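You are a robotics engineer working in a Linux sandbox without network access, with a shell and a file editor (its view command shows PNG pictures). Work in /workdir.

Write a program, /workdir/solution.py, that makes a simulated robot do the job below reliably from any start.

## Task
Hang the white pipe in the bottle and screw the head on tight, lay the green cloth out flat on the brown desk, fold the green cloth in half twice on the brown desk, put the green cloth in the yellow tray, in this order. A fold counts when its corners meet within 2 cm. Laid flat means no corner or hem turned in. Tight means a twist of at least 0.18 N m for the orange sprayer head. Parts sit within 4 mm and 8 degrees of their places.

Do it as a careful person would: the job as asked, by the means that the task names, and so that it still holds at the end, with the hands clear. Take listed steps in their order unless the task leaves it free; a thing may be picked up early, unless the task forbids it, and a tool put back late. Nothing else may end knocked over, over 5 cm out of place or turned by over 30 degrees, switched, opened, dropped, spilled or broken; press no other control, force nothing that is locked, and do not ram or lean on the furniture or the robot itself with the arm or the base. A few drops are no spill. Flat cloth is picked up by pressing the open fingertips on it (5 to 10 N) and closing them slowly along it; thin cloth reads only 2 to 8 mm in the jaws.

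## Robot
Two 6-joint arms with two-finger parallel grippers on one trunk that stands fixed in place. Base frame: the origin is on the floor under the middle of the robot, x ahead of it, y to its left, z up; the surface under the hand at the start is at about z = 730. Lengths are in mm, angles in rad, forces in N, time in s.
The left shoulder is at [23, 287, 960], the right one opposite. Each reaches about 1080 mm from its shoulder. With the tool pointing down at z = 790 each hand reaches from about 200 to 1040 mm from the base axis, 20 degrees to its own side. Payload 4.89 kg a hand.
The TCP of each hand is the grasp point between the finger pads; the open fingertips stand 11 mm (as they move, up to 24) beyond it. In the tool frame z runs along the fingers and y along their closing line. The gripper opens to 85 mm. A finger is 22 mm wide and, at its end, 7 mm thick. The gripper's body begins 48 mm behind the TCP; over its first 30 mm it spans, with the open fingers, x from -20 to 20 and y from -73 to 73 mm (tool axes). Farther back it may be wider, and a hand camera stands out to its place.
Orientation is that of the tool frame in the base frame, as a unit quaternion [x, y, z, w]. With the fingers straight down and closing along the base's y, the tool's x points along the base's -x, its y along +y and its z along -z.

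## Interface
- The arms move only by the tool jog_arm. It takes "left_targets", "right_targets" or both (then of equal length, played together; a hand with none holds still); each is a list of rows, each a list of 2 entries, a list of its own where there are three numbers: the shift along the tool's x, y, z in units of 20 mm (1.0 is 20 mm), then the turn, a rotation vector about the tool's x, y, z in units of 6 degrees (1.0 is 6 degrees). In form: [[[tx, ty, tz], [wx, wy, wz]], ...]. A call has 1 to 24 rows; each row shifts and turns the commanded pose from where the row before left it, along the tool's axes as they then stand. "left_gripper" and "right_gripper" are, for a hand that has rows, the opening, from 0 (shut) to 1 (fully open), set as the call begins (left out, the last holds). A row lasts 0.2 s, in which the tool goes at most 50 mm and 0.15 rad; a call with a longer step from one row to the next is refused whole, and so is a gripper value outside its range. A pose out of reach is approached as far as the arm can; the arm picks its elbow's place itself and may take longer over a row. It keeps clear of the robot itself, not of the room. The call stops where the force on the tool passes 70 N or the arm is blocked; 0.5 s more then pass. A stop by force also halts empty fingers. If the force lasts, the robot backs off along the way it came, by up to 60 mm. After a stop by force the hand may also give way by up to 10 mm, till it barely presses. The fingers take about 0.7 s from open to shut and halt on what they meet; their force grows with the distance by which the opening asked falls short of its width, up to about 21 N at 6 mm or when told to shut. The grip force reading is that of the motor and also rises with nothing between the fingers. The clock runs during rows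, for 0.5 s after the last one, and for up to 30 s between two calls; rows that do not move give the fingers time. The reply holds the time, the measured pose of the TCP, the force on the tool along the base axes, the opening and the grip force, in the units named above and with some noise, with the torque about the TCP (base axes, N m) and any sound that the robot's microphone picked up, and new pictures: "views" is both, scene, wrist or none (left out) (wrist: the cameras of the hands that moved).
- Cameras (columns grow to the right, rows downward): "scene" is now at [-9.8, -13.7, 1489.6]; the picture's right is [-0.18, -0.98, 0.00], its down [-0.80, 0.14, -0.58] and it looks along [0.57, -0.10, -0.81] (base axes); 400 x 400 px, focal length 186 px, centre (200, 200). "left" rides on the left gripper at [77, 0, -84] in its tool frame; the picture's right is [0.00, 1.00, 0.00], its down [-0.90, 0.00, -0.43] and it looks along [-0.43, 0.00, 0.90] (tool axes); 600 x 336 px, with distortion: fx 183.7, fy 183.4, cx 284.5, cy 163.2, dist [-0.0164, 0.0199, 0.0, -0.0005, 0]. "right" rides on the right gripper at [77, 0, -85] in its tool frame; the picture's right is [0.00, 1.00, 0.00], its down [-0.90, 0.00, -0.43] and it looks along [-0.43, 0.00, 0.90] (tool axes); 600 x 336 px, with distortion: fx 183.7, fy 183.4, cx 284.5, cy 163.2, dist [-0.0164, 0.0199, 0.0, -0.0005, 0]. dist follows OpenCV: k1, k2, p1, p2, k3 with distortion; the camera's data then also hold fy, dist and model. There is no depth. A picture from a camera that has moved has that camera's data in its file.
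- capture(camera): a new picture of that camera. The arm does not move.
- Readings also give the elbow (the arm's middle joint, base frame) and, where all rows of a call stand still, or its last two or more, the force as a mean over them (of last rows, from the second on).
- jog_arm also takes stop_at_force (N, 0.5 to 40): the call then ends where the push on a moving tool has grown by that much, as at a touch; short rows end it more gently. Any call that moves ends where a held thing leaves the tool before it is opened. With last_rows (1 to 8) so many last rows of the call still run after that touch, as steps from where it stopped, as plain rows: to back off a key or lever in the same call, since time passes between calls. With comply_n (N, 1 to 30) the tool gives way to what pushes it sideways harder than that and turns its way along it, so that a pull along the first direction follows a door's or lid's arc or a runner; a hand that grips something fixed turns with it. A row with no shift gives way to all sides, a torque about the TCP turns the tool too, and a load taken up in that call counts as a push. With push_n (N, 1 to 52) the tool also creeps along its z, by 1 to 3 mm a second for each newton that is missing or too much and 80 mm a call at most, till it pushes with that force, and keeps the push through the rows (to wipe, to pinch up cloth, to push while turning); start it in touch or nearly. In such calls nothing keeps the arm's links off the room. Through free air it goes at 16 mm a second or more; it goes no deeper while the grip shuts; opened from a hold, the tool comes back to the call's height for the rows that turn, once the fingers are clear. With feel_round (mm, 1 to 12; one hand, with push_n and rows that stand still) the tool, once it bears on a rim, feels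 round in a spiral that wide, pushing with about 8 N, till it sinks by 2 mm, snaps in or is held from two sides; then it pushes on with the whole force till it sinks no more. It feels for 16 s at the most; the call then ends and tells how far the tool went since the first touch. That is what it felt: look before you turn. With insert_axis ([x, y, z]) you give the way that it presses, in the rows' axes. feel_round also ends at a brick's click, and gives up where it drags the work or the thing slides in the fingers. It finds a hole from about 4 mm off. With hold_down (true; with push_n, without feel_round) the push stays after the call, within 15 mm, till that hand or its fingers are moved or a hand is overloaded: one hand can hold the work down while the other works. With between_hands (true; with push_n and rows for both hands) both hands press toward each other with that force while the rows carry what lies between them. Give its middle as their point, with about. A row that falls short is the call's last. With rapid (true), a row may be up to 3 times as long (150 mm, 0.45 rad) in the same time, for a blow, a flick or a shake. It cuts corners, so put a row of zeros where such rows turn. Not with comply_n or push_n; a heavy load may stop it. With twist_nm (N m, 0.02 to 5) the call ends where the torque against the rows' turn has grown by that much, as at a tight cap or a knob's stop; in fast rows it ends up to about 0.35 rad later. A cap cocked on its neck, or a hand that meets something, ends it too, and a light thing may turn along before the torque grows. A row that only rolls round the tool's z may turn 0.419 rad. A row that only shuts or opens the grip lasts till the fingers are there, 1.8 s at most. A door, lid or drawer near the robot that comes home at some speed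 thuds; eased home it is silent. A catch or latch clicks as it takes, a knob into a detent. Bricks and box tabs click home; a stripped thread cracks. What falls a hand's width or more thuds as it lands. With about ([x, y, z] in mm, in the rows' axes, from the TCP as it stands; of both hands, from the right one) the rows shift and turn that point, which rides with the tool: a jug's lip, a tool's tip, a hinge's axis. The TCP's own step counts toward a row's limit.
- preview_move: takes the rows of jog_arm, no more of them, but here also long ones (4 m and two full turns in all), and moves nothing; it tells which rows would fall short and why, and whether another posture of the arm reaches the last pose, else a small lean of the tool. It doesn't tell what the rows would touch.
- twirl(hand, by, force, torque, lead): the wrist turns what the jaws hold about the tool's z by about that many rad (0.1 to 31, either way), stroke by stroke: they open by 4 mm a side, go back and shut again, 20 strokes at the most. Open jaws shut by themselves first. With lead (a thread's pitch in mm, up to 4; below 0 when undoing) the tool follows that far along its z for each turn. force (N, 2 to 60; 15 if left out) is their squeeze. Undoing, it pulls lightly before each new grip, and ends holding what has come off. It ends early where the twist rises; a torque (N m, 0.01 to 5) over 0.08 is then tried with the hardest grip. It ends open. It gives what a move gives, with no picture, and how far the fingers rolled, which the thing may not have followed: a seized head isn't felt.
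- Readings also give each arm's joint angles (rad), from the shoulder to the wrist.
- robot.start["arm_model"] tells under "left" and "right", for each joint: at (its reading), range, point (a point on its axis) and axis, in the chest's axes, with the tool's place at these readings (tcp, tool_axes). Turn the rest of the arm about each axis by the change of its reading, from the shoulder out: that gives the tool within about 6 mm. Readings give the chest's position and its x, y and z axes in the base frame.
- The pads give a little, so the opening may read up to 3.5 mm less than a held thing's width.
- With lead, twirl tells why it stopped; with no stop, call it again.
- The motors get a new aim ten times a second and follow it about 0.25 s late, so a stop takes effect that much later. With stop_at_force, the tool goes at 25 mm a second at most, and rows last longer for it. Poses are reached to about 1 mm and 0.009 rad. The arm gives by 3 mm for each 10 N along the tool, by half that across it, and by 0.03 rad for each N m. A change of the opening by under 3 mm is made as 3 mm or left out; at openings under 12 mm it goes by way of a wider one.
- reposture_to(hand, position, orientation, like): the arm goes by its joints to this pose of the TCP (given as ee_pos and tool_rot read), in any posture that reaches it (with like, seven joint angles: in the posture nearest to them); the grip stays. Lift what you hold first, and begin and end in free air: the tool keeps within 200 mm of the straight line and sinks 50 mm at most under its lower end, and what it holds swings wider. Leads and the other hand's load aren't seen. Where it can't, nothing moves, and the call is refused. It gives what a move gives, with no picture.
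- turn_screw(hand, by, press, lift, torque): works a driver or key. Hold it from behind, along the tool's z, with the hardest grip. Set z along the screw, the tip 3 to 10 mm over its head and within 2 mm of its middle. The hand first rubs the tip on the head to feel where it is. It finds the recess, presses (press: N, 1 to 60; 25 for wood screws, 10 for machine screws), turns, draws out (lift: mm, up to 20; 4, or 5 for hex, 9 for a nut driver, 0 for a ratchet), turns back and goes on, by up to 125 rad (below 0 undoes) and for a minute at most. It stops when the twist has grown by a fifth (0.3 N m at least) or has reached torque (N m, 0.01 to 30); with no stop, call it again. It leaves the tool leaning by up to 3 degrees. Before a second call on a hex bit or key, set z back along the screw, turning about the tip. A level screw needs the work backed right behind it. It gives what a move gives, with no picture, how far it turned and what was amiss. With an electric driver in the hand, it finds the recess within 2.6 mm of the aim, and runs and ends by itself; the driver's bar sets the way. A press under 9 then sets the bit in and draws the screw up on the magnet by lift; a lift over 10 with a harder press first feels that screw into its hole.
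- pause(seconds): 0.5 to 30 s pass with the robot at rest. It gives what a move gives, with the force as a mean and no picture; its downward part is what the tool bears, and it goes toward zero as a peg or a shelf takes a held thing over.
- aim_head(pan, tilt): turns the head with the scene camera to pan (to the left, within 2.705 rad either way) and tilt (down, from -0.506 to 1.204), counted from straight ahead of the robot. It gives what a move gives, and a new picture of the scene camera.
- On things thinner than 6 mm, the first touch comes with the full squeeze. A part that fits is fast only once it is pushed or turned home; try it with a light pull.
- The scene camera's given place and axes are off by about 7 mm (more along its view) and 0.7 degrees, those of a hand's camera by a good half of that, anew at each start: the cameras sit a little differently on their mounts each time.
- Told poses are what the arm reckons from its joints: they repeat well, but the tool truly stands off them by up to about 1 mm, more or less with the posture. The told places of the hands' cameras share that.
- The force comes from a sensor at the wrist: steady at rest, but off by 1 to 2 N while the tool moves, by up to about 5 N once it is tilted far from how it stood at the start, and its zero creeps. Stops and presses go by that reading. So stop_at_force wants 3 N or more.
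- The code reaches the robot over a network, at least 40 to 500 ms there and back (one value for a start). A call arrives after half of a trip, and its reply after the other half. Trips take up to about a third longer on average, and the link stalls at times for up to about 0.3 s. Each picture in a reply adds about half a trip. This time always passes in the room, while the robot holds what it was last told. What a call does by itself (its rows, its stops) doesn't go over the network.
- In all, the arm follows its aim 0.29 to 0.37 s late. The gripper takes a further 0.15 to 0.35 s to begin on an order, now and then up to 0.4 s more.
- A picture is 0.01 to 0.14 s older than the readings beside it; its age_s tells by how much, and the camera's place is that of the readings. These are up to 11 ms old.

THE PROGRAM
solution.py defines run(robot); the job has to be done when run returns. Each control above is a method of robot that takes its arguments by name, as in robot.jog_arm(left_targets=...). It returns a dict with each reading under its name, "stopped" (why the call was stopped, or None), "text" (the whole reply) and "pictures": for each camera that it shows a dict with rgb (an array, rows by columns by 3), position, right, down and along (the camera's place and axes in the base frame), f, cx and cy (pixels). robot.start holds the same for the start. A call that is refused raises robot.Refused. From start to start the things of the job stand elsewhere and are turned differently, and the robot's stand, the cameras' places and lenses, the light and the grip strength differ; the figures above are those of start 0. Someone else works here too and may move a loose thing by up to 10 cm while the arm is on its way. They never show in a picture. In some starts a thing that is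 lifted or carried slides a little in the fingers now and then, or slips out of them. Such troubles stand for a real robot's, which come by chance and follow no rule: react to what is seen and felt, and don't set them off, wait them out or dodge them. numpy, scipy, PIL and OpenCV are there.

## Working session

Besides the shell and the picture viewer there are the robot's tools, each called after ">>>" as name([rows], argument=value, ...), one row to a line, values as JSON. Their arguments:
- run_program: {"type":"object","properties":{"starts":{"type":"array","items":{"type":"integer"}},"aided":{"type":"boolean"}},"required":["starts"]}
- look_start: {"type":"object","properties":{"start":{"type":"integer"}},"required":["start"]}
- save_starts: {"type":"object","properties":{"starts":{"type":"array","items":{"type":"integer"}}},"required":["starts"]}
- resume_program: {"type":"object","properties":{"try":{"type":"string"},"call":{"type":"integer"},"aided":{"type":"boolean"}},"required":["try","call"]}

Start 0 reads:
t: 0.0
left_ee_pos: [540.1, 149.4, 1126.1]
left_tool_rot: [-0.001, 1.0, 0.0, 0.0]
left_ft_force: [0.0, 0.0, 0.0]
left_torque: [0.0, 0.0, 0.0]
left_width: 85.2
left_grasp_force: 0.0
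left_joint angles: [0.267, 0.101, 0.0, 1.506, 1.607, 1.571, 0.269]
left_elbow: [100.0, 401.9, 1383.1]
right_ee_pos: [646.5, -355.0, 1129.3]
right_tool_rot: [-0.001, 1.0, -0.002, 0.001]
right_ft_force: [0.0, 0.0, 0.0]
right_torque: [0.0, 0.0, 0.0]
right_width: 85.2
right_grasp_force: 0.0
right_joint angles: [-0.119, 0.195, 0.0, 1.391, 1.587, 1.573, -0.119]
right_elbow: [143.1, -423.1, 1377.0]
chest position: [-0.1, -0.0, 959.9]
chest axes: [[1.0, 0.0004, 0.0], [-0.0004, 1.0, 0.0], [0.0, 0.0, 1.0]]
head pan, tilt: [-0.178, 0.951]
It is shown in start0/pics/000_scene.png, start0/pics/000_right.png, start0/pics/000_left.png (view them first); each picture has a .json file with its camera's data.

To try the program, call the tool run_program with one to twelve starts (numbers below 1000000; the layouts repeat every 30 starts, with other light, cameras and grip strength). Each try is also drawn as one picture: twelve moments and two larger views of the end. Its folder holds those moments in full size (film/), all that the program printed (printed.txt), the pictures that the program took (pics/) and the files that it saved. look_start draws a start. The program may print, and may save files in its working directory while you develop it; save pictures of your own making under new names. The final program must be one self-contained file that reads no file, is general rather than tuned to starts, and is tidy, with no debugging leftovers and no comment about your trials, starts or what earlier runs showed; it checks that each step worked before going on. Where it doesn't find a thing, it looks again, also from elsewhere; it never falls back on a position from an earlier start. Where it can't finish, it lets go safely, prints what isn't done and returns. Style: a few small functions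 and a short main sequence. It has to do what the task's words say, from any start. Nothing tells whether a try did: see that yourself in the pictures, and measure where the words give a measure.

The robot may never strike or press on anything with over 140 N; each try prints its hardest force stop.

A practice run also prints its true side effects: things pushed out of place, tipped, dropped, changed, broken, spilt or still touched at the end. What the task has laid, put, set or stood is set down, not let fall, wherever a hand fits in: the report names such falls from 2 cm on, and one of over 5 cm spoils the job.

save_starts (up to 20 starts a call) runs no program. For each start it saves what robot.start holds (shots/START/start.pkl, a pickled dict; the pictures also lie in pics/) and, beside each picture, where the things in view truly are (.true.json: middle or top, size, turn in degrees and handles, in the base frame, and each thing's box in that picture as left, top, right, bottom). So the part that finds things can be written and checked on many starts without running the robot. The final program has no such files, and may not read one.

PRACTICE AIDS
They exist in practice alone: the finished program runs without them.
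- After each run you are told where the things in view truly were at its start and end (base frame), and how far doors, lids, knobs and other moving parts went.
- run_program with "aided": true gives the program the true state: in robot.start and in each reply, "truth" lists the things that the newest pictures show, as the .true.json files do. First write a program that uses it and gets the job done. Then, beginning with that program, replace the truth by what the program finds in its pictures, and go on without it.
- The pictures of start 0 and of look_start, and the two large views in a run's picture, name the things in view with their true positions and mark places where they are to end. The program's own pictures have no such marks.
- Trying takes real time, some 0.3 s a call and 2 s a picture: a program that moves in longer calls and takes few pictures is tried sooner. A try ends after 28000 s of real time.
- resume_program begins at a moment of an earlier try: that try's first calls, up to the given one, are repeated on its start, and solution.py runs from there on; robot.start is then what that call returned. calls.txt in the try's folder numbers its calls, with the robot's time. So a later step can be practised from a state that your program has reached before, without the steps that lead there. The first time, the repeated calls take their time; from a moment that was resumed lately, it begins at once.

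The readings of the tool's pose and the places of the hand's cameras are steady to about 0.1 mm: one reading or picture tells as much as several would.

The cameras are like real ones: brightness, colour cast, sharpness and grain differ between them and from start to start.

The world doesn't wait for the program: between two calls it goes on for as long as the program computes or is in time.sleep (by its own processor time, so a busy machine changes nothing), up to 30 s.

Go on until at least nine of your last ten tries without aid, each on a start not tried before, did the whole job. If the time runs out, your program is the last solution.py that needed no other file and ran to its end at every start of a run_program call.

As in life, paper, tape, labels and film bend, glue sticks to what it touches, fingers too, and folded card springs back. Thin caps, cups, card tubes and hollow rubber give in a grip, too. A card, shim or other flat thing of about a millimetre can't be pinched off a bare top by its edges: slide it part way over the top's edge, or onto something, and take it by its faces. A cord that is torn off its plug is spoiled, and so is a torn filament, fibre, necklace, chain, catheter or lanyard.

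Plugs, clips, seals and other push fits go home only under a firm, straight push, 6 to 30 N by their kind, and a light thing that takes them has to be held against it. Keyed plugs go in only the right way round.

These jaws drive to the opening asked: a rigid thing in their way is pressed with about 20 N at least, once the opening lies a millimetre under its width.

```bash
cd /workdir; ls -laR . | head -50; cat start0/pics/*.json; nproc; free -g; python3 --version
```

```text
.:
total 16
drwxr-xr-x  4 agent agent 4096 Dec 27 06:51 .
drwxr-xr-x 22 root  root  4096 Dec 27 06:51 ..
drwxr-xr-x  2 agent agent 4096 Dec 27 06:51 pics
drwxr-xr-x  3 agent agent 4096 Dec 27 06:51 start0

./pics:
total 8
drwxr-xr-x 2 agent agent 4096 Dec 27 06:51 .
drwxr-xr-x 4 agent agent 4096 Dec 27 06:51 ..

./start0:
total 12
drwxr-xr-x 3 agent agent 4096 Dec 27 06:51 .
drwxr-xr-x 4 agent agent 4096 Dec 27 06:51 ..
drwxr-xr-x 2 agent agent 4096 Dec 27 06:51 pics

./start0/pics:
total 732
drwxr-xr-x 2 agent agent   4096 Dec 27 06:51 .
drwxr-xr-x 3 agent agent   4096 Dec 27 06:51 ..
-rw-r--r-- 1 agent agent    270 Jan  1  1970 000_left.json
-rw-r--r-- 1 agent agent 270004 Jan  1  1970 000_left.png
-rw-r--r-- 1 agent agent    271 Jan  1  1970 000_right.json
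-rw-r--r-- 1 agent agent 260196 Jan  1  1970 000_right.png
-rw-r--r-- 1 agent agent    196 Jan  1  1970 000_scene.json
-rw-r--r-- 1 agent agent 192680 Jan  1  1970 000_scene.png
{"position": [463.1, 149.3, 1211.6], "right": [-0.0002, 1.0, -0.0014], "down": [0.9027, 0.0008, 0.4301], "along": [0.4302, -0.0012, -0.9027], "f": 183.7, "cx": 284.5, "cy": 163.2, "fy": 183.4, "dist": [-0.0164, 0.0199, 0.0, -0.0005, 0], "model": "radial", "age_s": 0.04}{"position": [570.2, -354.6, 1214.3], "right": [0.0007, 1.0, -0.0043], "down": [0.9022, 0.0013, 0.4315], "along": [0.4315, -0.0042, -0.9022], "f": 183.7, "cx": 284.5, "cy": 163.2, "fy": 183.4, "dist": [-0.0164, 0.0199, 0.0, -0.0005, 0], "model": "radial", "age_s": 0.018}{"position": [-9.8, -13.7, 1489.6], "right": [-0.1771, -0.9842, 0.0], "down": [-0.8012, 0.1441, -0.5808], "along": [0.5716, -0.1028, -0.8141], "f": 186.5, "cx": 200.0, "cy": 200.0, "age_s": 0.026}2
               total        used        free      shared  buff/cache   available
Mem:               3           0           3           0           0           3
Swap:              0           0           0
Python 3.13.15
```

View /workdir/start0/pics/000_scene.png

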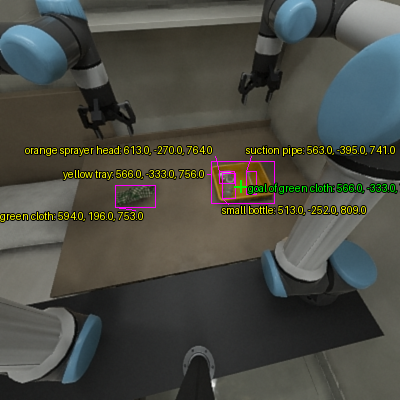

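View /workdir/start0/pics/000_right.png

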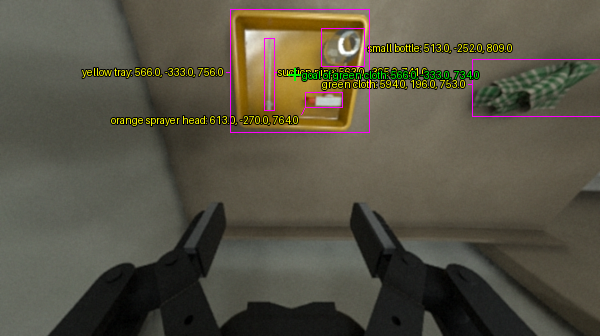

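View /workdir/start0/pics/000_left.png

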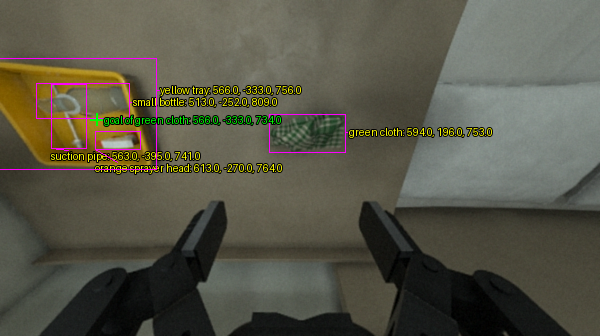

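>>> save_starts(starts=[0,1,2,3,4,5,6,7,8,9,10,11,12,13,14,15,16,17,18,19])

```text
shots/0: start.pkl, pics/000_scene.true.json, pics/000_right.true.json, pics/000_left.true.json
shots/1: start.pkl, pics/000_scene.true.json, pics/000_right.true.json, pics/000_left.true.json
shots/2: start.pkl, pics/000_scene.true.json, pics/000_right.true.json, pics/000_left.true.json
shots/3: start.pkl, pics/000_scene.true.json, pics/000_right.true.json, pics/000_left.true.json
shots/4: start.pkl, pics/000_scene.true.json, pics/000_right.true.json, pics/000_left.true.json
shots/5: start.pkl, pics/000_scene.true.json, pics/000_right.true.json, pics/000_left.true.json
shots/6: start.pkl, pics/000_scene.true.json, pics/000_right.true.json, pics/000_left.true.json
shots/7: start.pkl, pics/000_scene.true.json, pics/000_right.true.json, pics/000_left.true.json
shots/8: start.pkl, pics/000_scene.true.json, pics/000_right.true.json, pics/000_left.true.json
shots/9: start.pkl, pics/000_scene.true.json, pics/000_right.true.json, pics/000_left.true.json
shots/10: start.pkl, pics/000_scene.true.json, pics/000_right.true.json, pics/000_left.true.json
shots/11: start.pkl, pics/000_scene.true.json, pics/000_right.true.json, pics/000_left.true.json
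shots/12: start.pkl, pics/000_scene.true.json, pics/000_right.true.json, pics/000_left.true.json
shots/13: start.pkl, pics/000_scene.true.json, pics/000_right.true.json, pics/000_left.true.json
shots/14: start.pkl, pics/000_scene.true.json, pics/000_right.true.json, pics/000_left.true.json
shots/15: start.pkl, pics/000_scene.true.json, pics/000_right.true.json, pics/000_left.true.json
shots/16: start.pkl, pics/000_scene.true.json, pics/000_right.true.json, pics/000_left.true.json
shots/17: start.pkl, pics/000_scene.true.json, pics/000_right.true.json, pics/000_left.true.json
shots/18: start.pkl, pics/000_scene.true.json, pics/000_right.true.json, pics/000_left.true.json
shots/19: start.pkl, pics/000_scene.true.json, pics/000_right.true.json, pics/000_left.true.json
```

>>> look_start(start=1)

```text
t: 0.0
left_ee_pos: [548.5, 115.8, 1088.0]
left_tool_rot: [0.0, 1.0, 0.0, -0.001]
left_ft_force: [0.0, 0.0, 0.0]
left_torque: [0.0, 0.0, 0.0]
left_width: 85.3
left_grasp_force: 0.0
left_joint angles: [0.323, 0.168, 0.0, 1.527, 1.695, 1.571, 0.323]
left_elbow: [124.9, 390.9, 1379.0]
right_ee_pos: [673.1, -354.9, 1028.3]
right_tool_rot: [0.0, 1.0, -0.002, 0.001]
right_ft_force: [0.0, 0.0, 0.0]
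right_torque: [0.0, 0.0, 0.0]
right_width: 85.3
right_grasp_force: 0.1
right_joint angles: [-0.112, 0.29, 0.0, 1.531, 1.822, 1.574, -0.112]
right_elbow: [181.9, -426.9, 1367.0]
chest position: [-0.0, -0.0, 959.9]
chest axes: [[1.0, 0.0004, 0.0], [-0.0004, 1.0, 0.0], [0.0, 0.0, 1.0]]
head pan, tilt: [-0.218, 0.935]
pictures: runs/002_start1/pics/000_scene.png, runs/002_start1/pics/000_right.png, runs/002_start1/pics/000_left.png
```

>>> save_starts(starts=[20,21,22,23,24,25,26,27,28,29])

```text
shots/20: start.pkl, pics/000_scene.true.json, pics/000_right.true.json, pics/000_left.true.json
shots/21: start.pkl, pics/000_scene.true.json, pics/000_right.true.json, pics/000_left.true.json
shots/22: start.pkl, pics/000_scene.true.json, pics/000_right.true.json, pics/000_left.true.json
shots/23: start.pkl, pics/000_scene.true.json, pics/000_right.true.json, pics/000_left.true.json
shots/24: start.pkl, pics/000_scene.true.json, pics/000_right.true.json, pics/000_left.true.json
shots/25: start.pkl, pics/000_scene.true.json, pics/000_right.true.json, pics/000_left.true.json
shots/26: start.pkl, pics/000_scene.true.json, pics/000_right.true.json, pics/000_left.true.json
shots/27: start.pkl, pics/000_scene.true.json, pics/000_right.true.json, pics/000_left.true.json
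shots/28: start.pkl, pics/000_scene.true.json, pics/000_right.true.json, pics/000_left.true.json
shots/29: start.pkl, pics/000_scene.true.json, pics/000_right.true.json, pics/000_left.true.json
```

```bash
cd /workdir; ls -R shots/0; cat shots/0/pics/000_right.true.json; echo; python3 -c "
import pickle,pprint
d=pickle.load(open('shots/0/start.pkl','rb'))
for k,v in d.items():
    if k=='pictures':
        for c,p in v.items(): print(c,{a:(b.shape if a=='rgb' else b) for a,b in p.items()})
    else: print(k,':',v)
"; pip list 2>/dev/null
```

```text
shots/0:
pics
start.pkl

shots/0/pics:
000_left.json
000_left.png
000_left.true.json
000_right.json
000_right.png
000_right.true.json
000_scene.json
000_scene.png
000_scene.true.json
{"time_s": 0.0, "things": [{"name": "small bottle", "centre": [513.0, -252.0, 809.0], "size": [54.0, 54.0, 150.0], "yaw": 88.0, "tilt": 0, "foot_top_z": [734.0, 884.0], "box": [321, 28, 364, 66]}, {"name": "suction pipe", "centre": [563.0, -395.0, 741.0], "size": [23.0, 23.0, 154.0], "yaw": 88.0, "tilt": 86, "foot_top_z": [723.0, 760.0], "box": [264, 38, 274, 110]}, {"name": "orange sprayer head", "centre": [613.0, -270.0, 764.0], "size": [79.0, 32.0, 60.0], "yaw": 88.0, "tilt": 0, "foot_top_z": [734.0, 794.0], "box": [305, 92, 342, 107]}, {"name": "green cloth", "centre": [594.0, 196.0, 753.0], "corners": [[551.0, 287.0, 731.0], [587.0, 111.0, 731.0], [629.0, 97.0, 747.0], [641.0, 296.0, 732.0]], "top_z": 801.0, "own_corners": [[619.0, 189.0, 734.0], [629.0, 97.0, 747.0], [576.0, 127.0, 737.0], [641.0, 296.0, 732.0]], "lies_open": 0.19, "box": [472, 59, 601, 116]}, {"name": "brown desk", "top": [613.0, -95.0, 730.0], "size": [1180.0, 826.0], "yaw": -90.0}, {"name": "round tray", "top": [566.0, -333.0, 734.0], "size": [230.0, 186.0], "yaw": 88.0},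 {"name": "yellow tray", "centre": [566.0, -333.0, 756.0], "size": [270.0, 226.0, 53.0], "yaw": 88.0, "tilt": 0, "foot_top_z": [730.0, 783.0], "box": [230, 9, 369, 132]}]}
stopped : None
text : t: 0.0
left_ee_pos: [540.1, 149.4, 1126.1]
left_tool_rot: [-0.001, 1.0, 0.0, 0.0]
left_ft_force: [0.0, 0.0, 0.0]
left_torque: [0.0, 0.0, 0.0]
left_width: 85.2
left_grasp_force: 0.0
left_joint angles: [0.267, 0.101, 0.0, 1.506, 1.607, 1.571, 0.269]
left_elbow: [100.0, 401.9, 1383.1]
right_ee_pos: [646.5, -355.0, 1129.3]
right_tool_rot: [-0.001, 1.0, -0.002, 0.001]
right_ft_force: [0.0, 0.0, 0.0]
right_torque: [0.0, 0.0, 0.0]
right_width: 85.2
right_grasp_force: 0.0
right_joint angles: [-0.119, 0.195, 0.0, 1.391, 1.587, 1.573, -0.119]
right_elbow: [143.1, -423.1, 1377.0]
chest position: [-0.1, -0.0, 959.9]
chest axes: [[1.0, 0.0004, 0.0], [-0.0004, 1.0, 0.0], [0.0, 0.0, 1.0]]
head pan, tilt: [-0.178, 0.951]
t : 0.0
left_ee_pos : [540.1, 149.4, 1126.1]
left_tool_rot : [-0.001, 1.0, 0.0, 0.0]
left_ft_force : [0.0, 0.0, 0.0]
left_torque : [0.0, 0.0, 0.0]
left_width : 85.2
left_grasp_force : 0.0
left_joint angles : [0.267, 0.101, 0.0, 1.506, 1.607, 1.571, 0.269]
left_elbow : [100.0, 401.9, 1383.1]
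right_ee_pos : [646.5, -355.0, 1129.3]
right_tool_rot : [-0.001, 1.0, -0.002, 0.001]
right_ft_force : [0.0, 0.0, 0.0]
right_torque : [0.0, 0.0, 0.0]
right_width : 85.2
right_grasp_force : 0.0
right_joint angles : [-0.119, 0.195, 0.0, 1.391, 1.587, 1.573, -0.119]
right_elbow : [143.1, -423.1, 1377.0]
chest position : [-0.1, -0.0, 959.9]
chest axes : [[1.0, 0.0004, 0.0], [-0.0004, 1.0, 0.0], [0.0, 0.0, 1.0]]
head pan, tilt : [-0.178, 0.951]
scene {'position': array([  -9.8,  -13.7, 1489.6]), 'right': array([-0.1771, -0.9842,  0.    ]), 'down': array([-0.8012,  0.1441, -0.5808]), 'along': array([ 0.5716, -0.1028, -0.8141]), 'f': 186.5, 'cx': 200.0, 'cy': 200.0, 'age_s': 0.026, 'rgb': (400, 400, 3)}
right {'position': array([ 570.2, -354.6, 1214.3]), 'right': array([ 7.0e-04,  1.0e+00, -4.3e-03]), 'down': array([0.9022, 0.0013, 0.4315]), 'along': array([ 0.4315, -0.0042, -0.9022]), 'f': 183.7, 'cx': 284.5, 'cy': 163.2, 'fy': 183.4, 'dist': array([-0.0164,  0.0199,  0.    , -0.0005,  0.    ]), 'model': 'radial', 'age_s': 0.018, 'rgb': (336, 600, 3)}
left {'position': array([ 463.1,  149.3, 1211.6]), 'right': array([-2.0e-04,  1.0e+00, -1.4e-03]), 'down': array([9.027e-01, 8.000e-04, 4.301e-01]), 'along': array([ 0.4302, -0.0012, -0.9027]), 'f': 183.7, 'cx': 284.5, 'cy': 163.2, 'fy': 183.4, 'dist': array([-0.0164,  0.0199,  0.    , -0.0005,  0.    ]), 'model': 'radial', 'age_s': 0.04, 'rgb': (336, 600, 3)}
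arm_model : {'left': {'at': [0.26756, 0.10175, 0.0, 1.50604, 1.60762, 1.57097, 0.26896], 'range': [[-2.96706, 2.96706], [-1.65806, 1.95477], [0.0, 0.0], [0.03491, 2.86234], [-1.15192, 4.76475], [-2.96706, 2.96706], [-3.05433, 3.05433]], 'point': [[60.0, 420.0, 0.0], [23.5, 286.9, 0.0], [23.5, 286.9, 0.0], [99.8, 401.8, 422.8], [477.6, 298.3, 408.3], [444.0, 175.8, 408.3], [540.4, 149.4, 308.3]], 'axis': [[0.0, 0.0, -1.0], [0.2643, 0.9644, 0.0], [0.0, 0.0, 0.0], [0.2643, 0.9644, 0.0], [-0.2643, -0.9644, 0.0], [0.9644, -0.2643, -0.0002], [0.0001, -0.0002, 1.0]], 'slides': [False, False, False, False, False, False, False], 'tcp': [540.4, 149.4, 166.3], 'tool_axes': [[-1.0, -0.0015, 0.0001], [-0.0015, 1.0, 0.0002], [-0.0001, 0.0002, -1.0]]}, 'right': {'at': [-0.11816, 0.19495, 0.0, 1.3905, 1.58668, 1.57341, -0.11886], 'range': [[-2.96706, 2.96706], [-1.65806, 1.95477], [0.0, 0.0], [0.03491, 2.86234], [-1.15192, 4.76475], [-2.96706, 2.96706], [-3.05433, 3.05433]], 'point': [[60.0, -420.0, 0.0], [76.3, -283.0, 0.0], [76.3, -283.0, 0.0], [142.6, -422.8, 417.0], [531.8, -468.9, 411.2], [546.8, -342.8, 411.2], [646.2, -354.9, 311.3]], 'axis': [[0.0, 0.0, 1.0], [0.1178, 0.993, 0.0], [0.0, 0.0, 0.0], [0.1178, 0.993, 0.0], [-0.1178, -0.993, 0.0], [-0.993, 0.1178, -0.0013], [0.001, -0.0027, -1.0]], 'slides': [False, False, False, False, False, False, False], 'tcp': [646.3, -355.3, 169.3], 'tool_axes': [[-1.0, -0.0007, -0.001], [-0.0007, 1.0, -0.0027], [0.001, -0.0027, -1.0]]}}
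```

```bash
cd /workdir; python3 -c "
import json,glob
for s in range(30):
    T={}
    for c in ['scene','left','right']:
        for t in json.load(open(f'shots/{s}/pics/000_{c}.true.json'))['things']:
            T[t['name']]=t
    print('--',s, [k for k in T if k not in ('small bottle','suction pipe','orange sprayer head','green cloth','brown desk','round tray','yellow tray')])
    for k in ['small bottle','suction pipe','orange sprayer head','yellow tray','brown desk']:
        t=T.get(k)
        if t: print('  ',k[:12].ljust(12),t.get('centre',t.get('top')),t['size'],t['yaw'],t.get('tilt'),t.get('foot_top_z'))
    t=T['green cloth']; print('   cloth',t['centre'],t['top_z'],t['lies_open'],t['own_corners'])
"; python3 -c "
import numpy,scipy,cv2,PIL;print(numpy.__version__,scipy.__version__,cv2.__version__,PIL.__version__)
import importlib
for m in ['mujoco','matplotlib','skimage','sklearn','torch','numba']:
    try: importlib.import_module(m); print(m,'ok')
    except Exception as e: print(m,'no')
"; which gcc g++ cc
```

```text
-- 0 []
   small bottle [513.0, -252.0, 809.0] [54.0, 54.0, 150.0] 88.0 0 [734.0, 884.0]
   suction pipe [563.0, -395.0, 741.0] [23.0, 23.0, 154.0] 88.0 86 [723.0, 760.0]
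   orange spray [613.0, -270.0, 764.0] [79.0, 32.0, 60.0] 88.0 0 [734.0, 794.0]
   yellow tray  [566.0, -333.0, 756.0] [270.0, 226.0, 53.0] 88.0 0 [730.0, 783.0]
   brown desk   [613.0, -95.0, 730.0] [1180.0, 826.0] -90.0 None None
   cloth [594.0, 196.0, 753.0] 801.0 0.19 [[619.0, 189.0, 734.0], [629.0, 97.0, 747.0], [576.0, 127.0, 737.0], [641.0, 296.0, 732.0]]
-- 1 []
   small bottle [596.0, -223.0, 809.0] [54.0, 54.0, 150.0] 64.0 0 [734.0, 884.0]
   suction pipe [582.0, -373.0, 741.0] [23.0, 23.0, 154.0] 64.0 86 [723.0, 760.0]
   orange spray [679.0, -281.0, 764.0] [79.0, 32.0, 60.0] 64.0 0 [734.0, 794.0]
   yellow tray  [610.0, -319.0, 756.0] [270.0, 226.0, 53.0] 64.0 0 [730.0, 783.0]
   brown desk   [713.0, -145.0, 730.0] [1180.0, 826.0] -90.0 None None
   cloth [634.0, 144.0, 752.0] 801.0 0.22 [[660.0, 129.0, 731.0], [658.0, 44.0, 746.0], [577.0, 119.0, 761.0], [695.0, 241.0, 732.0]]
-- 2 []
   small bottle [401.0, -266.0, 809.0] [54.0, 54.0, 150.0] 163.0 0 [734.0, 884.0]
   suction pipe [552.0, -256.0, 741.0] [23.0, 23.0, 154.0] 163.0 86 [723.0, 760.0]
   orange spray [446.0, -175.0, 764.0] [79.0, 32.0, 60.0] 163.0 0 [734.0, 794.0]
   yellow tray  [494.0, -237.0, 756.0] [270.0, 226.0, 53.0] 163.0 0 [730.0, 783.0]
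   brown desk   [613.0, -45.0, 730.0] [1180.0, 826.0] -90.0 None None
   cloth [540.0, 185.0, 749.0] 793.0 0.27 [[590.0, 203.0, 732.0], [637.0, 119.0, 758.0], [498.0, 191.0, 731.0], [552.0, 293.0, 738.0]]
-- 3 []
   small bottle [558.0, -317.0, 809.0] [54.0, 54.0, 150.0] 136.0 0 [734.0, 884.0]
   suction pipe [698.0, -375.0, 741.0] [23.0, 23.0, 154.0] 136.0 86 [723.0, 760.0]
   orange spray [639.0, -255.0, 764.0] [79.0, 32.0, 60.0] 136.0 0 [734.0, 794.0]
   yellow tray  [654.0, -332.0, 756.0] [270.0, 226.0, 53.0] 136.0 0 [730.0, 783.0]
   brown desk   [663.0, -95.0, 730.0] [1180.0, 826.0] -90.0 None None
   cloth [583.0, 212.0, 752.0] 793.0 0.23 [[627.0, 196.0, 731.0], [616.0, 111.0, 741.0], [529.0, 259.0, 733.0], [650.0, 283.0, 731.0]]
-- 4 []
   small bottle [617.0, -131.0, 809.0] [54.0, 54.0, 150.0] 142.0 0 [734.0, 884.0]
   suction pipe [762.0, -175.0, 741.0] [23.0, 23.0, 154.0] 142.0 86 [723.0, 760.0]
   orange spray [690.0, -62.0, 764.0] [79.0, 32.0, 60.0] 142.0 0 [734.0, 794.0]
   yellow tray  [714.0, -137.0, 756.0] [270.0, 226.0, 53.0] 142.0 0 [730.0, 783.0]
   brown desk   [713.0, 5.0, 730.0] [1180.0, 826.0] -90.0 None None
   cloth [713.0, 280.0, 752.0] 809.0 0.2 [[749.0, 276.0, 732.0], [725.0, 177.0, 756.0], [671.0, 238.0, 731.0], [751.0, 386.0, 732.0]]
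-- 5 []
   small bottle [686.0, -351.0, 809.0] [54.0, 54.0, 150.0] -155.0 0 [734.0, 884.0]
   suction pipe [792.0, -243.0, 741.0] [23.0, 23.0, 154.0] -155.0 86 [723.0, 760.0]
   orange spray [658.0, -254.0, 764.0] [79.0, 32.0, 60.0] -155.0 0 [734.0, 794.0]
   yellow tray  [736.0, -268.0, 756.0] [270.0, 226.0, 53.0] -155.0 0 [730.0, 783.0]
   brown desk   [713.0, -145.0, 730.0] [1180.0, 826.0] -90.0 None None
   cloth [691.0, 148.0, 754.0] 796.0 0.23 [[717.0, 156.0, 735.0], [756.0, 76.0, 739.0], [649.0, 138.0, 787.0], [696.0, 270.0, 731.0]]
-- 6 []
   small bottle [437.0, -352.0, 809.0] [54.0, 54.0, 150.0] -162.0 0 [734.0, 884.0]
   suction pipe [555.0, -257.0, 741.0] [23.0, 23.0, 154.0] -162.0 86 [723.0, 760.0]
   orange spray [421.0, -253.0, 764.0] [79.0, 32.0, 60.0] -162.0 0 [734.0, 794.0]
   yellow tray  [496.0, -275.0, 756.0] [270.0, 226.0, 53.0] -162.0 0 [730.0, 783.0]
   brown desk   [613.0, -45.0, 730.0] [1180.0, 826.0] -90.0 None None
   cloth [584.0, 294.0, 752.0] 796.0 0.2 [[612.0, 296.0, 731.0], [642.0, 221.0, 745.0], [592.0, 204.0, 731.0], [602.0, 397.0, 731.0]]
-- 7 []
   small bottle [754.0, -464.0, 809.0] [54.0, 54.0, 150.0] -93.0 0 [734.0, 884.0]
   suction pipe [706.0, -320.0, 741.0] [23.0, 23.0, 154.0] -93.0 86 [723.0, 760.0]
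   orange spray [654.0, -444.0, 764.0] [79.0, 32.0, 60.0] -93.0 0 [734.0, 794.0]
   yellow tray  [702.0, -382.0, 756.0] [270.0, 226.0, 53.0] -93.0 0 [730.0, 783.0]
   brown desk   [663.0, -45.0, 730.0] [1180.0, 826.0] -90.0 None None
   cloth [571.0, 212.0, 749.0] 791.0 0.23 [[601.0, 203.0, 731.0], [627.0, 126.0, 739.0], [527.0, 196.0, 766.0], [609.0, 335.0, 732.0]]
-- 8 []
   small bottle [666.0, -435.0, 809.0] [54.0, 54.0, 150.0] -93.0 0 [734.0, 884.0]
   suction pipe [618.0, -291.0, 741.0] [23.0, 23.0, 154.0] -93.0 86 [723.0, 760.0]
   orange spray [567.0, -415.0, 764.0] [79.0, 32.0, 60.0] -93.0 0 [734.0, 794.0]
   yellow tray  [615.0, -352.0, 756.0] [270.0, 226.0, 53.0] -93.0 0 [730.0, 783.0]
   brown desk   [713.0, -45.0, 730.0] [1180.0, 826.0] -90.0 None None
   cloth [707.0, 222.0, 753.0] 806.0 0.21 [[738.0, 220.0, 731.0], [760.0, 141.0, 742.0], [659.0, 180.0, 755.0], [739.0, 330.0, 732.0]]
-- 9 []
   small bottle [610.0, -424.0, 809.0] [54.0, 54.0, 150.0] 165.0 0 [734.0, 884.0]
   suction pipe [761.0, -408.0, 741.0] [23.0, 23.0, 154.0] 165.0 86 [723.0, 760.0]
   orange spray [650.0, -331.0, 764.0] [79.0, 32.0, 60.0] 165.0 0 [734.0, 794.0]
   yellow tray  [701.0, -391.0, 756.0] [270.0, 226.0, 53.0] 165.0 0 [730.0, 783.0]
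   brown desk   [613.0, -45.0, 730.0] [1180.0, 826.0] -90.0 None None
   cloth [602.0, 219.0, 749.0] 793.0 0.22 [[633.0, 225.0, 731.0], [660.0, 147.0, 740.0], [547.0, 193.0, 748.0], [613.0, 328.0, 731.0]]
-- 10 []
   small bottle [440.0, -398.0, 809.0] [54.0, 54.0, 150.0] 150.0 0 [734.0, 884.0]
   suction pipe [590.0, -422.0, 741.0] [23.0, 23.0, 154.0] 150.0 86 [723.0, 760.0]
   orange spray [504.0, -319.0, 764.0] [79.0, 32.0, 60.0] 150.0 0 [734.0, 794.0]
   yellow tray  [537.0, -391.0, 756.0] [270.0, 226.0, 53.0] 150.0 0 [730.0, 783.0]
   brown desk   [663.0, 5.0, 730.0] [1180.0, 826.0] -90.0 None None
   cloth [635.0, 299.0, 753.0] 796.0 0.25 [[689.0, 287.0, 731.0], [678.0, 206.0, 761.0], [588.0, 329.0, 731.0], [693.0, 385.0, 735.0]]
-- 11 []
   small bottle [690.0, -290.0, 809.0] [54.0, 54.0, 150.0] -34.0 0 [734.0, 884.0]
   suction pipe [542.0, -256.0, 741.0] [23.0, 23.0, 154.0] -34.0 86 [723.0, 760.0]
   orange spray [622.0, -364.0, 764.0] [79.0, 32.0, 60.0] -34.0 0 [734.0, 794.0]
   yellow tray  [593.0, -291.0, 756.0] [270.0, 226.0, 53.0] -34.0 0 [730.0, 783.0]
   brown desk   [663.0, 5.0, 730.0] [1180.0, 826.0] -90.0 None None
   cloth [595.0, 271.0, 751.0] 803.0 0.21 [[631.0, 279.0, 733.0], [664.0, 188.0, 757.0], [587.0, 191.0, 731.0], [611.0, 375.0, 732.0]]
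-- 12 []
   small bottle [555.0, -285.0, 809.0] [54.0, 54.0, 150.0] 81.0 0 [734.0, 884.0]
   suction pipe [586.0, -434.0, 741.0] [23.0, 23.0, 154.0] 81.0 86 [723.0, 760.0]
   orange spray [651.0, -317.0, 764.0] [79.0, 32.0, 60.0] 81.0 0 [734.0, 794.0]
   yellow tray  [597.0, -373.0, 756.0] [270.0, 226.0, 53.0] 81.0 0 [730.0, 783.0]
   brown desk   [713.0, -45.0, 730.0] [1180.0, 826.0] -90.0 None None
   cloth [639.0, 293.0, 754.0] 808.0 0.2 [[671.0, 287.0, 731.0], [678.0, 211.0, 742.0], [621.0, 201.0, 736.0], [672.0, 389.0, 736.0]]
-- 13 []
   small bottle [652.0, -375.0, 809.0] [54.0, 54.0, 150.0] 79.0 0 [734.0, 884.0]
   suction pipe [677.0, -525.0, 741.0] [23.0, 23.0, 154.0] 79.0 86 [723.0, 760.0]
   orange spray [747.0, -410.0, 764.0] [79.0, 32.0, 60.0] 79.0 0 [734.0, 794.0]
   brown desk   [613.0, -145.0, 730.0] [1180.0, 826.0] -90.0 None None
   cloth [632.0, 118.0, 747.0] 784.0 0.22 [[664.0, 131.0, 731.0], [702.0, 34.0, 758.0], [634.0, 27.0, 731.0], [644.0, 222.0, 732.0]]
-- 14 []
   small bottle [813.0, -188.0, 809.0] [54.0, 54.0, 150.0] 10.0 0 [734.0, 884.0]
   suction pipe [682.0, -265.0, 741.0] [23.0, 23.0, 154.0] 10.0 86 [723.0, 760.0]
   orange spray [814.0, -289.0, 764.0] [79.0, 32.0, 60.0] 10.0 0 [734.0, 794.0]
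   yellow tray  [743.0, -255.0, 756.0] [270.0, 226.0, 53.0] 10.0 0 [730.0, 783.0]
   brown desk   [713.0, 5.0, 730.0] [1180.0, 826.0] -90.0 None None
   cloth [648.0, 342.0, 751.0] 802.0 0.23 [[664.0, 322.0, 731.0], [677.0, 253.0, 740.0], [669.0, 350.0, 776.0], [697.0, 434.0, 731.0]]
-- 15 []
   small bottle [771.0, -363.0, 809.0] [54.0, 54.0, 150.0] -34.0 0 [734.0, 884.0]
   suction pipe [623.0, -328.0, 741.0] [23.0, 23.0, 154.0] -34.0 86 [723.0, 760.0]
   orange spray [702.0, -437.0, 764.0] [79.0, 32.0, 60.0] -34.0 0 [734.0, 794.0]
   yellow tray  [674.0, -363.0, 756.0] [270.0, 226.0, 53.0] -34.0 0 [730.0, 783.0]
   brown desk   [713.0, 5.0, 730.0] [1180.0, 826.0] -90.0 None None
   cloth [657.0, 351.0, 756.0] 821.0 0.2 [[699.0, 347.0, 740.0], [696.0, 268.0, 737.0], [587.0, 325.0, 821.0], [729.0, 423.0, 732.0]]
-- 16 []
   small bottle [575.0, -209.0, 809.0] [54.0, 54.0, 150.0] 53.0 0 [734.0, 884.0]
   suction pipe [532.0, -354.0, 741.0] [23.0, 23.0, 154.0] 53.0 86 [723.0, 760.0]
   orange spray [645.0, -282.0, 764.0] [79.0, 32.0, 60.0] 53.0 0 [734.0, 794.0]
   yellow tray  [570.0, -306.0, 756.0] [270.0, 226.0, 53.0] 53.0 0 [730.0, 783.0]
   brown desk   [663.0, -95.0, 730.0] [1180.0, 826.0] -90.0 None None
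   cloth [589.0, 209.0, 751.0] 789.0 0.25 [[639.0, 219.0, 738.0], [649.0, 124.0, 746.0], [570.0, 116.0, 731.0], [621.0, 317.0, 732.0]]
-- 17 []
   small bottle [739.0, -345.0, 809.0] [54.0, 54.0, 150.0] 75.0 0 [734.0, 884.0]
   suction pipe [755.0, -495.0, 741.0] [23.0, 23.0, 154.0] 75.0 86 [723.0, 760.0]
   orange spray [832.0, -385.0, 764.0] [79.0, 32.0, 60.0] 75.0 0 [734.0, 794.0]
   yellow tray  [772.0, -436.0, 756.0] [270.0, 226.0, 53.0] 75.0 0 [730.0, 783.0]
   brown desk   [663.0, -95.0, 730.0] [1180.0, 826.0] -90.0 None None
   cloth [645.0, 240.0, 753.0] 801.0 0.23 [[684.0, 232.0, 735.0], [671.0, 153.0, 751.0], [582.0, 179.0, 767.0], [693.0, 342.0, 732.0]]
-- 18 []
   small bottle [649.0, -154.0, 809.0] [54.0, 54.0, 150.0] 137.0 0 [734.0, 884.0]
   suction pipe [789.0, -211.0, 741.0] [23.0, 23.0, 154.0] 137.0 86 [723.0, 760.0]
   orange spray [728.0, -92.0, 764.0] [79.0, 32.0, 60.0] 137.0 0 [734.0, 794.0]
   yellow tray  [745.0, -169.0, 756.0] [270.0, 226.0, 53.0] 137.0 0 [730.0, 783.0]
   brown desk   [713.0, 5.0, 730.0] [1180.0, 826.0] -90.0 None None
   cloth [617.0, 284.0, 753.0] 798.0 0.19 [[675.0, 263.0, 750.0], [654.0, 193.0, 740.0], [570.0, 248.0, 731.0], [677.0, 356.0, 744.0]]
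-- 19 []
   small bottle [531.0, -319.0, 809.0] [54.0, 54.0, 150.0] 163.0 0 [734.0, 884.0]
   suction pipe [682.0, -309.0, 741.0] [23.0, 23.0, 154.0] 163.0 86 [723.0, 760.0]
   orange spray [575.0, -228.0, 764.0] [79.0, 32.0, 60.0] 163.0 0 [734.0, 794.0]
   yellow tray  [624.0, -290.0, 756.0] [270.0, 226.0, 53.0] 163.0 0 [730.0, 783.0]
   brown desk   [713.0, -145.0, 730.0] [1180.0, 826.0] -90.0 None None
   cloth [713.0, 117.0, 752.0] 803.0 0.21 [[739.0, 114.0, 731.0], [787.0, 48.0, 741.0], [671.0, 88.0, 763.0], [726.0, 228.0, 732.0]]
-- 20 []
   small bottle [558.0, -339.0, 809.0] [54.0, 54.0, 150.0] 91.0 0 [734.0, 884.0]
   suction pipe [616.0, -479.0, 741.0] [23.0, 23.0, 154.0] 91.0 86 [723.0, 760.0]
   orange spray [658.0, -352.0, 764.0] [79.0, 32.0, 60.0] 91.0 0 [734.0, 794.0]
   yellow tray  [615.0, -417.0, 756.0] [270.0, 226.0, 53.0] 91.0 0 [730.0, 783.0]
   brown desk   [713.0, -45.0, 730.0] [1180.0, 826.0] -90.0 None None
   cloth [683.0, 246.0, 750.0] 795.0 0.22 [[720.0, 253.0, 732.0], [744.0, 173.0, 754.0], [639.0, 212.0, 751.0], [692.0, 351.0, 732.0]]
-- 21 []
   small bottle [798.0, -324.0, 809.0] [54.0, 54.0, 150.0] -1.0 0 [734.0, 884.0]
   suction pipe [655.0, -376.0, 741.0] [23.0, 23.0, 154.0] -1.0 86 [723.0, 760.0]
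   orange spray [780.0, -424.0, 764.0] [79.0, 32.0, 60.0] -1.0 0 [734.0, 794.0]
   yellow tray  [717.0, -378.0, 756.0] [270.0, 226.0, 53.0] -1.0 0 [730.0, 783.0]
   brown desk   [713.0, -45.0, 730.0] [1180.0, 826.0] -90.0 None None
   cloth [615.0, 275.0, 753.0] 794.0 0.22 [[646.0, 264.0, 731.0], [611.0, 183.0, 747.0], [531.0, 245.0, 750.0], [693.0, 351.0, 732.0]]
-- 22 []
   small bottle [599.0, -270.0, 809.0] [54.0, 54.0, 150.0] 2.0 0 [734.0, 884.0]
   suction pipe [460.0, -330.0, 741.0] [23.0, 23.0, 154.0] 2.0 86 [723.0, 760.0]
   orange spray [588.0, -371.0, 764.0] [79.0, 32.0, 60.0] 2.0 0 [734.0, 794.0]
   yellow tray  [521.0, -328.0, 756.0] [270.0, 226.0, 53.0] 2.0 0 [730.0, 783.0]
   brown desk   [613.0, -45.0, 730.0] [1180.0, 826.0] -90.0 None None
   cloth [502.0, 239.0, 752.0] 795.0 0.22 [[529.0, 237.0, 731.0], [565.0, 159.0, 745.0], [462.0, 173.0, 771.0], [521.0, 347.0, 731.0]]
-- 23 []
   small bottle [684.0, -283.0, 809.0] [54.0, 54.0, 150.0] -89.0 0 [734.0, 884.0]
   suction pipe [629.0, -142.0, 741.0] [23.0, 23.0, 154.0] -89.0 86 [723.0, 760.0]
   orange spray [584.0, -269.0, 764.0] [79.0, 32.0, 60.0] -89.0 0 [734.0, 794.0]
   yellow tray  [629.0, -204.0, 756.0] [270.0, 226.0, 53.0] -89.0 0 [730.0, 783.0]
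   brown desk   [663.0, 5.0, 730.0] [1180.0, 826.0] -90.0 None None
   cloth [662.0, 330.0, 754.0] 802.0 0.21 [[696.0, 330.0, 731.0], [726.0, 258.0, 738.0], [620.0, 336.0, 776.0], [694.0, 424.0, 731.0]]
-- 24 []
   small bottle [522.0, -429.0, 809.0] [54.0, 54.0, 150.0] 164.0 0 [734.0, 884.0]
   suction pipe [673.0, -415.0, 741.0] [23.0, 23.0, 154.0] 164.0 86 [723.0, 760.0]
   orange spray [564.0, -337.0, 764.0] [79.0, 32.0, 60.0] 164.0 0 [734.0, 794.0]
   yellow tray  [614.0, -397.0, 756.0] [270.0, 226.0, 53.0] 164.0 0 [730.0, 783.0]
   brown desk   [663.0, -45.0, 730.0] [1180.0, 826.0] -90.0 None None
   cloth [652.0, 204.0, 752.0] 802.0 0.2 [[683.0, 203.0, 751.0], [711.0, 115.0, 745.0], [642.0, 115.0, 731.0], [665.0, 307.0, 732.0]]
-- 25 []
   small bottle [685.0, -259.0, 809.0] [54.0, 54.0, 150.0] 67.0 0 [734.0, 884.0]
   suction pipe [680.0, -410.0, 741.0] [23.0, 23.0, 154.0] 67.0 86 [723.0, 760.0]
   orange spray [771.0, -312.0, 764.0] [79.0, 32.0, 60.0] 67.0 0 [734.0, 794.0]
   yellow tray  [704.0, -354.0, 756.0] [270.0, 226.0, 53.0] 67.0 0 [730.0, 783.0]
   brown desk   [663.0, -95.0, 730.0] [1180.0, 826.0] -90.0 None None
   cloth [691.0, 235.0, 750.0] 789.0 0.24 [[717.0, 223.0, 731.0], [741.0, 151.0, 739.0], [628.0, 176.0, 768.0], [738.0, 339.0, 732.0]]
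-- 26 []
   small bottle [621.0, -312.0, 809.0] [54.0, 54.0, 150.0] 75.0 0 [734.0, 884.0]
   suction pipe [637.0, -462.0, 741.0] [23.0, 23.0, 154.0] 75.0 86 [723.0, 760.0]
   orange spray [714.0, -352.0, 764.0] [79.0, 32.0, 60.0] 75.0 0 [734.0, 794.0]
   yellow tray  [654.0, -403.0, 756.0] [270.0, 226.0, 53.0] 75.0 0 [730.0, 783.0]
   brown desk   [613.0, -45.0, 730.0] [1180.0, 826.0] -90.0 None None
   cloth [582.0, 201.0, 751.0] 797.0 0.22 [[613.0, 199.0, 731.0], [635.0, 123.0, 746.0], [521.0, 176.0, 751.0], [625.0, 304.0, 732.0]]
-- 27 []
   small bottle [666.0, -413.0, 809.0] [54.0, 54.0, 150.0] -56.0 0 [734.0, 884.0]
   suction pipe [543.0, -325.0, 741.0] [23.0, 23.0, 154.0] -56.0 86 [723.0, 760.0]
   orange spray [574.0, -455.0, 764.0] [79.0, 32.0, 60.0] -56.0 0 [734.0, 794.0]
   yellow tray  [576.0, -377.0, 756.0] [270.0, 226.0, 53.0] -56.0 0 [730.0, 783.0]
   brown desk   [663.0, -145.0, 730.0] [1180.0, 826.0] -90.0 None None
   cloth [584.0, 170.0, 751.0] 810.0 0.21 [[626.0, 156.0, 735.0], [579.0, 81.0, 747.0], [527.0, 170.0, 744.0], [654.0, 249.0, 732.0]]
-- 28 []
   small bottle [531.0, -231.0, 809.0] [54.0, 54.0, 150.0] 96.0 0 [734.0, 884.0]
   suction pipe [600.0, -366.0, 741.0] [23.0, 23.0, 154.0] 96.0 86 [723.0, 760.0]
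   orange spray [632.0, -236.0, 764.0] [79.0, 32.0, 60.0] 96.0 0 [734.0, 794.0]
   yellow tray  [595.0, -305.0, 756.0] [270.0, 226.0, 53.0] 96.0 0 [730.0, 783.0]
   brown desk   [713.0, -95.0, 730.0] [1180.0, 826.0] -90.0 None None
   cloth [624.0, 182.0, 755.0] 803.0 0.2 [[667.0, 183.0, 735.0], [684.0, 106.0, 739.0], [577.0, 127.0, 801.0], [651.0, 281.0, 740.0]]
-- 29 []
   small bottle [647.0, -321.0, 809.0] [54.0, 54.0, 150.0] -171.0 0 [734.0, 884.0]
   suction pipe [778.0, -245.0, 741.0] [23.0, 23.0, 154.0] -171.0 86 [723.0, 760.0]
   orange spray [646.0, -220.0, 764.0] [79.0, 32.0, 60.0] -171.0 0 [734.0, 794.0]
   yellow tray  [717.0, -254.0, 756.0] [270.0, 226.0, 53.0] -171.0 0 [730.0, 783.0]
   brown desk   [613.0, 5.0, 730.0] [1180.0, 826.0] -90.0 None None
   cloth [563.0, 337.0, 750.0] 796.0 0.2 [[594.0, 313.0, 731.0], [555.0, 226.0, 743.0], [533.0, 284.0, 733.0], [634.0, 406.0, 732.0]]
2.3.5 1.16.1 4.12.0 12.3.0
mujoco ok
matplotlib no
skimage no
sklearn no
torch no
numba nowhich: no gcc in (/usr/local/sbin:/usr/local/bin:/usr/sbin:/usr/bin:/sbin:/bin)
which: no g++ in (/usr/local/sbin:/usr/local/bin:/usr/sbin:/usr/bin:/sbin:/bin)
which: no cc in (/usr/local/sbin:/usr/local/bin:/usr/sbin:/usr/bin:/sbin:/bin)
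```

```bash
cd /workdir; mkdir -p tmp; python3 -c "
from PIL import Image
for k in range(2):
    W=Image.new('RGB',(2000,1200))
    for i in range(15):
        W.paste(Image.open(f'shots/{k*15+i}/pics/000_scene.png'),((i%5)*400,(i//5)*400))
    W.save(f'tmp/scenes{k}.png')
"
```

```text
(no output)
```

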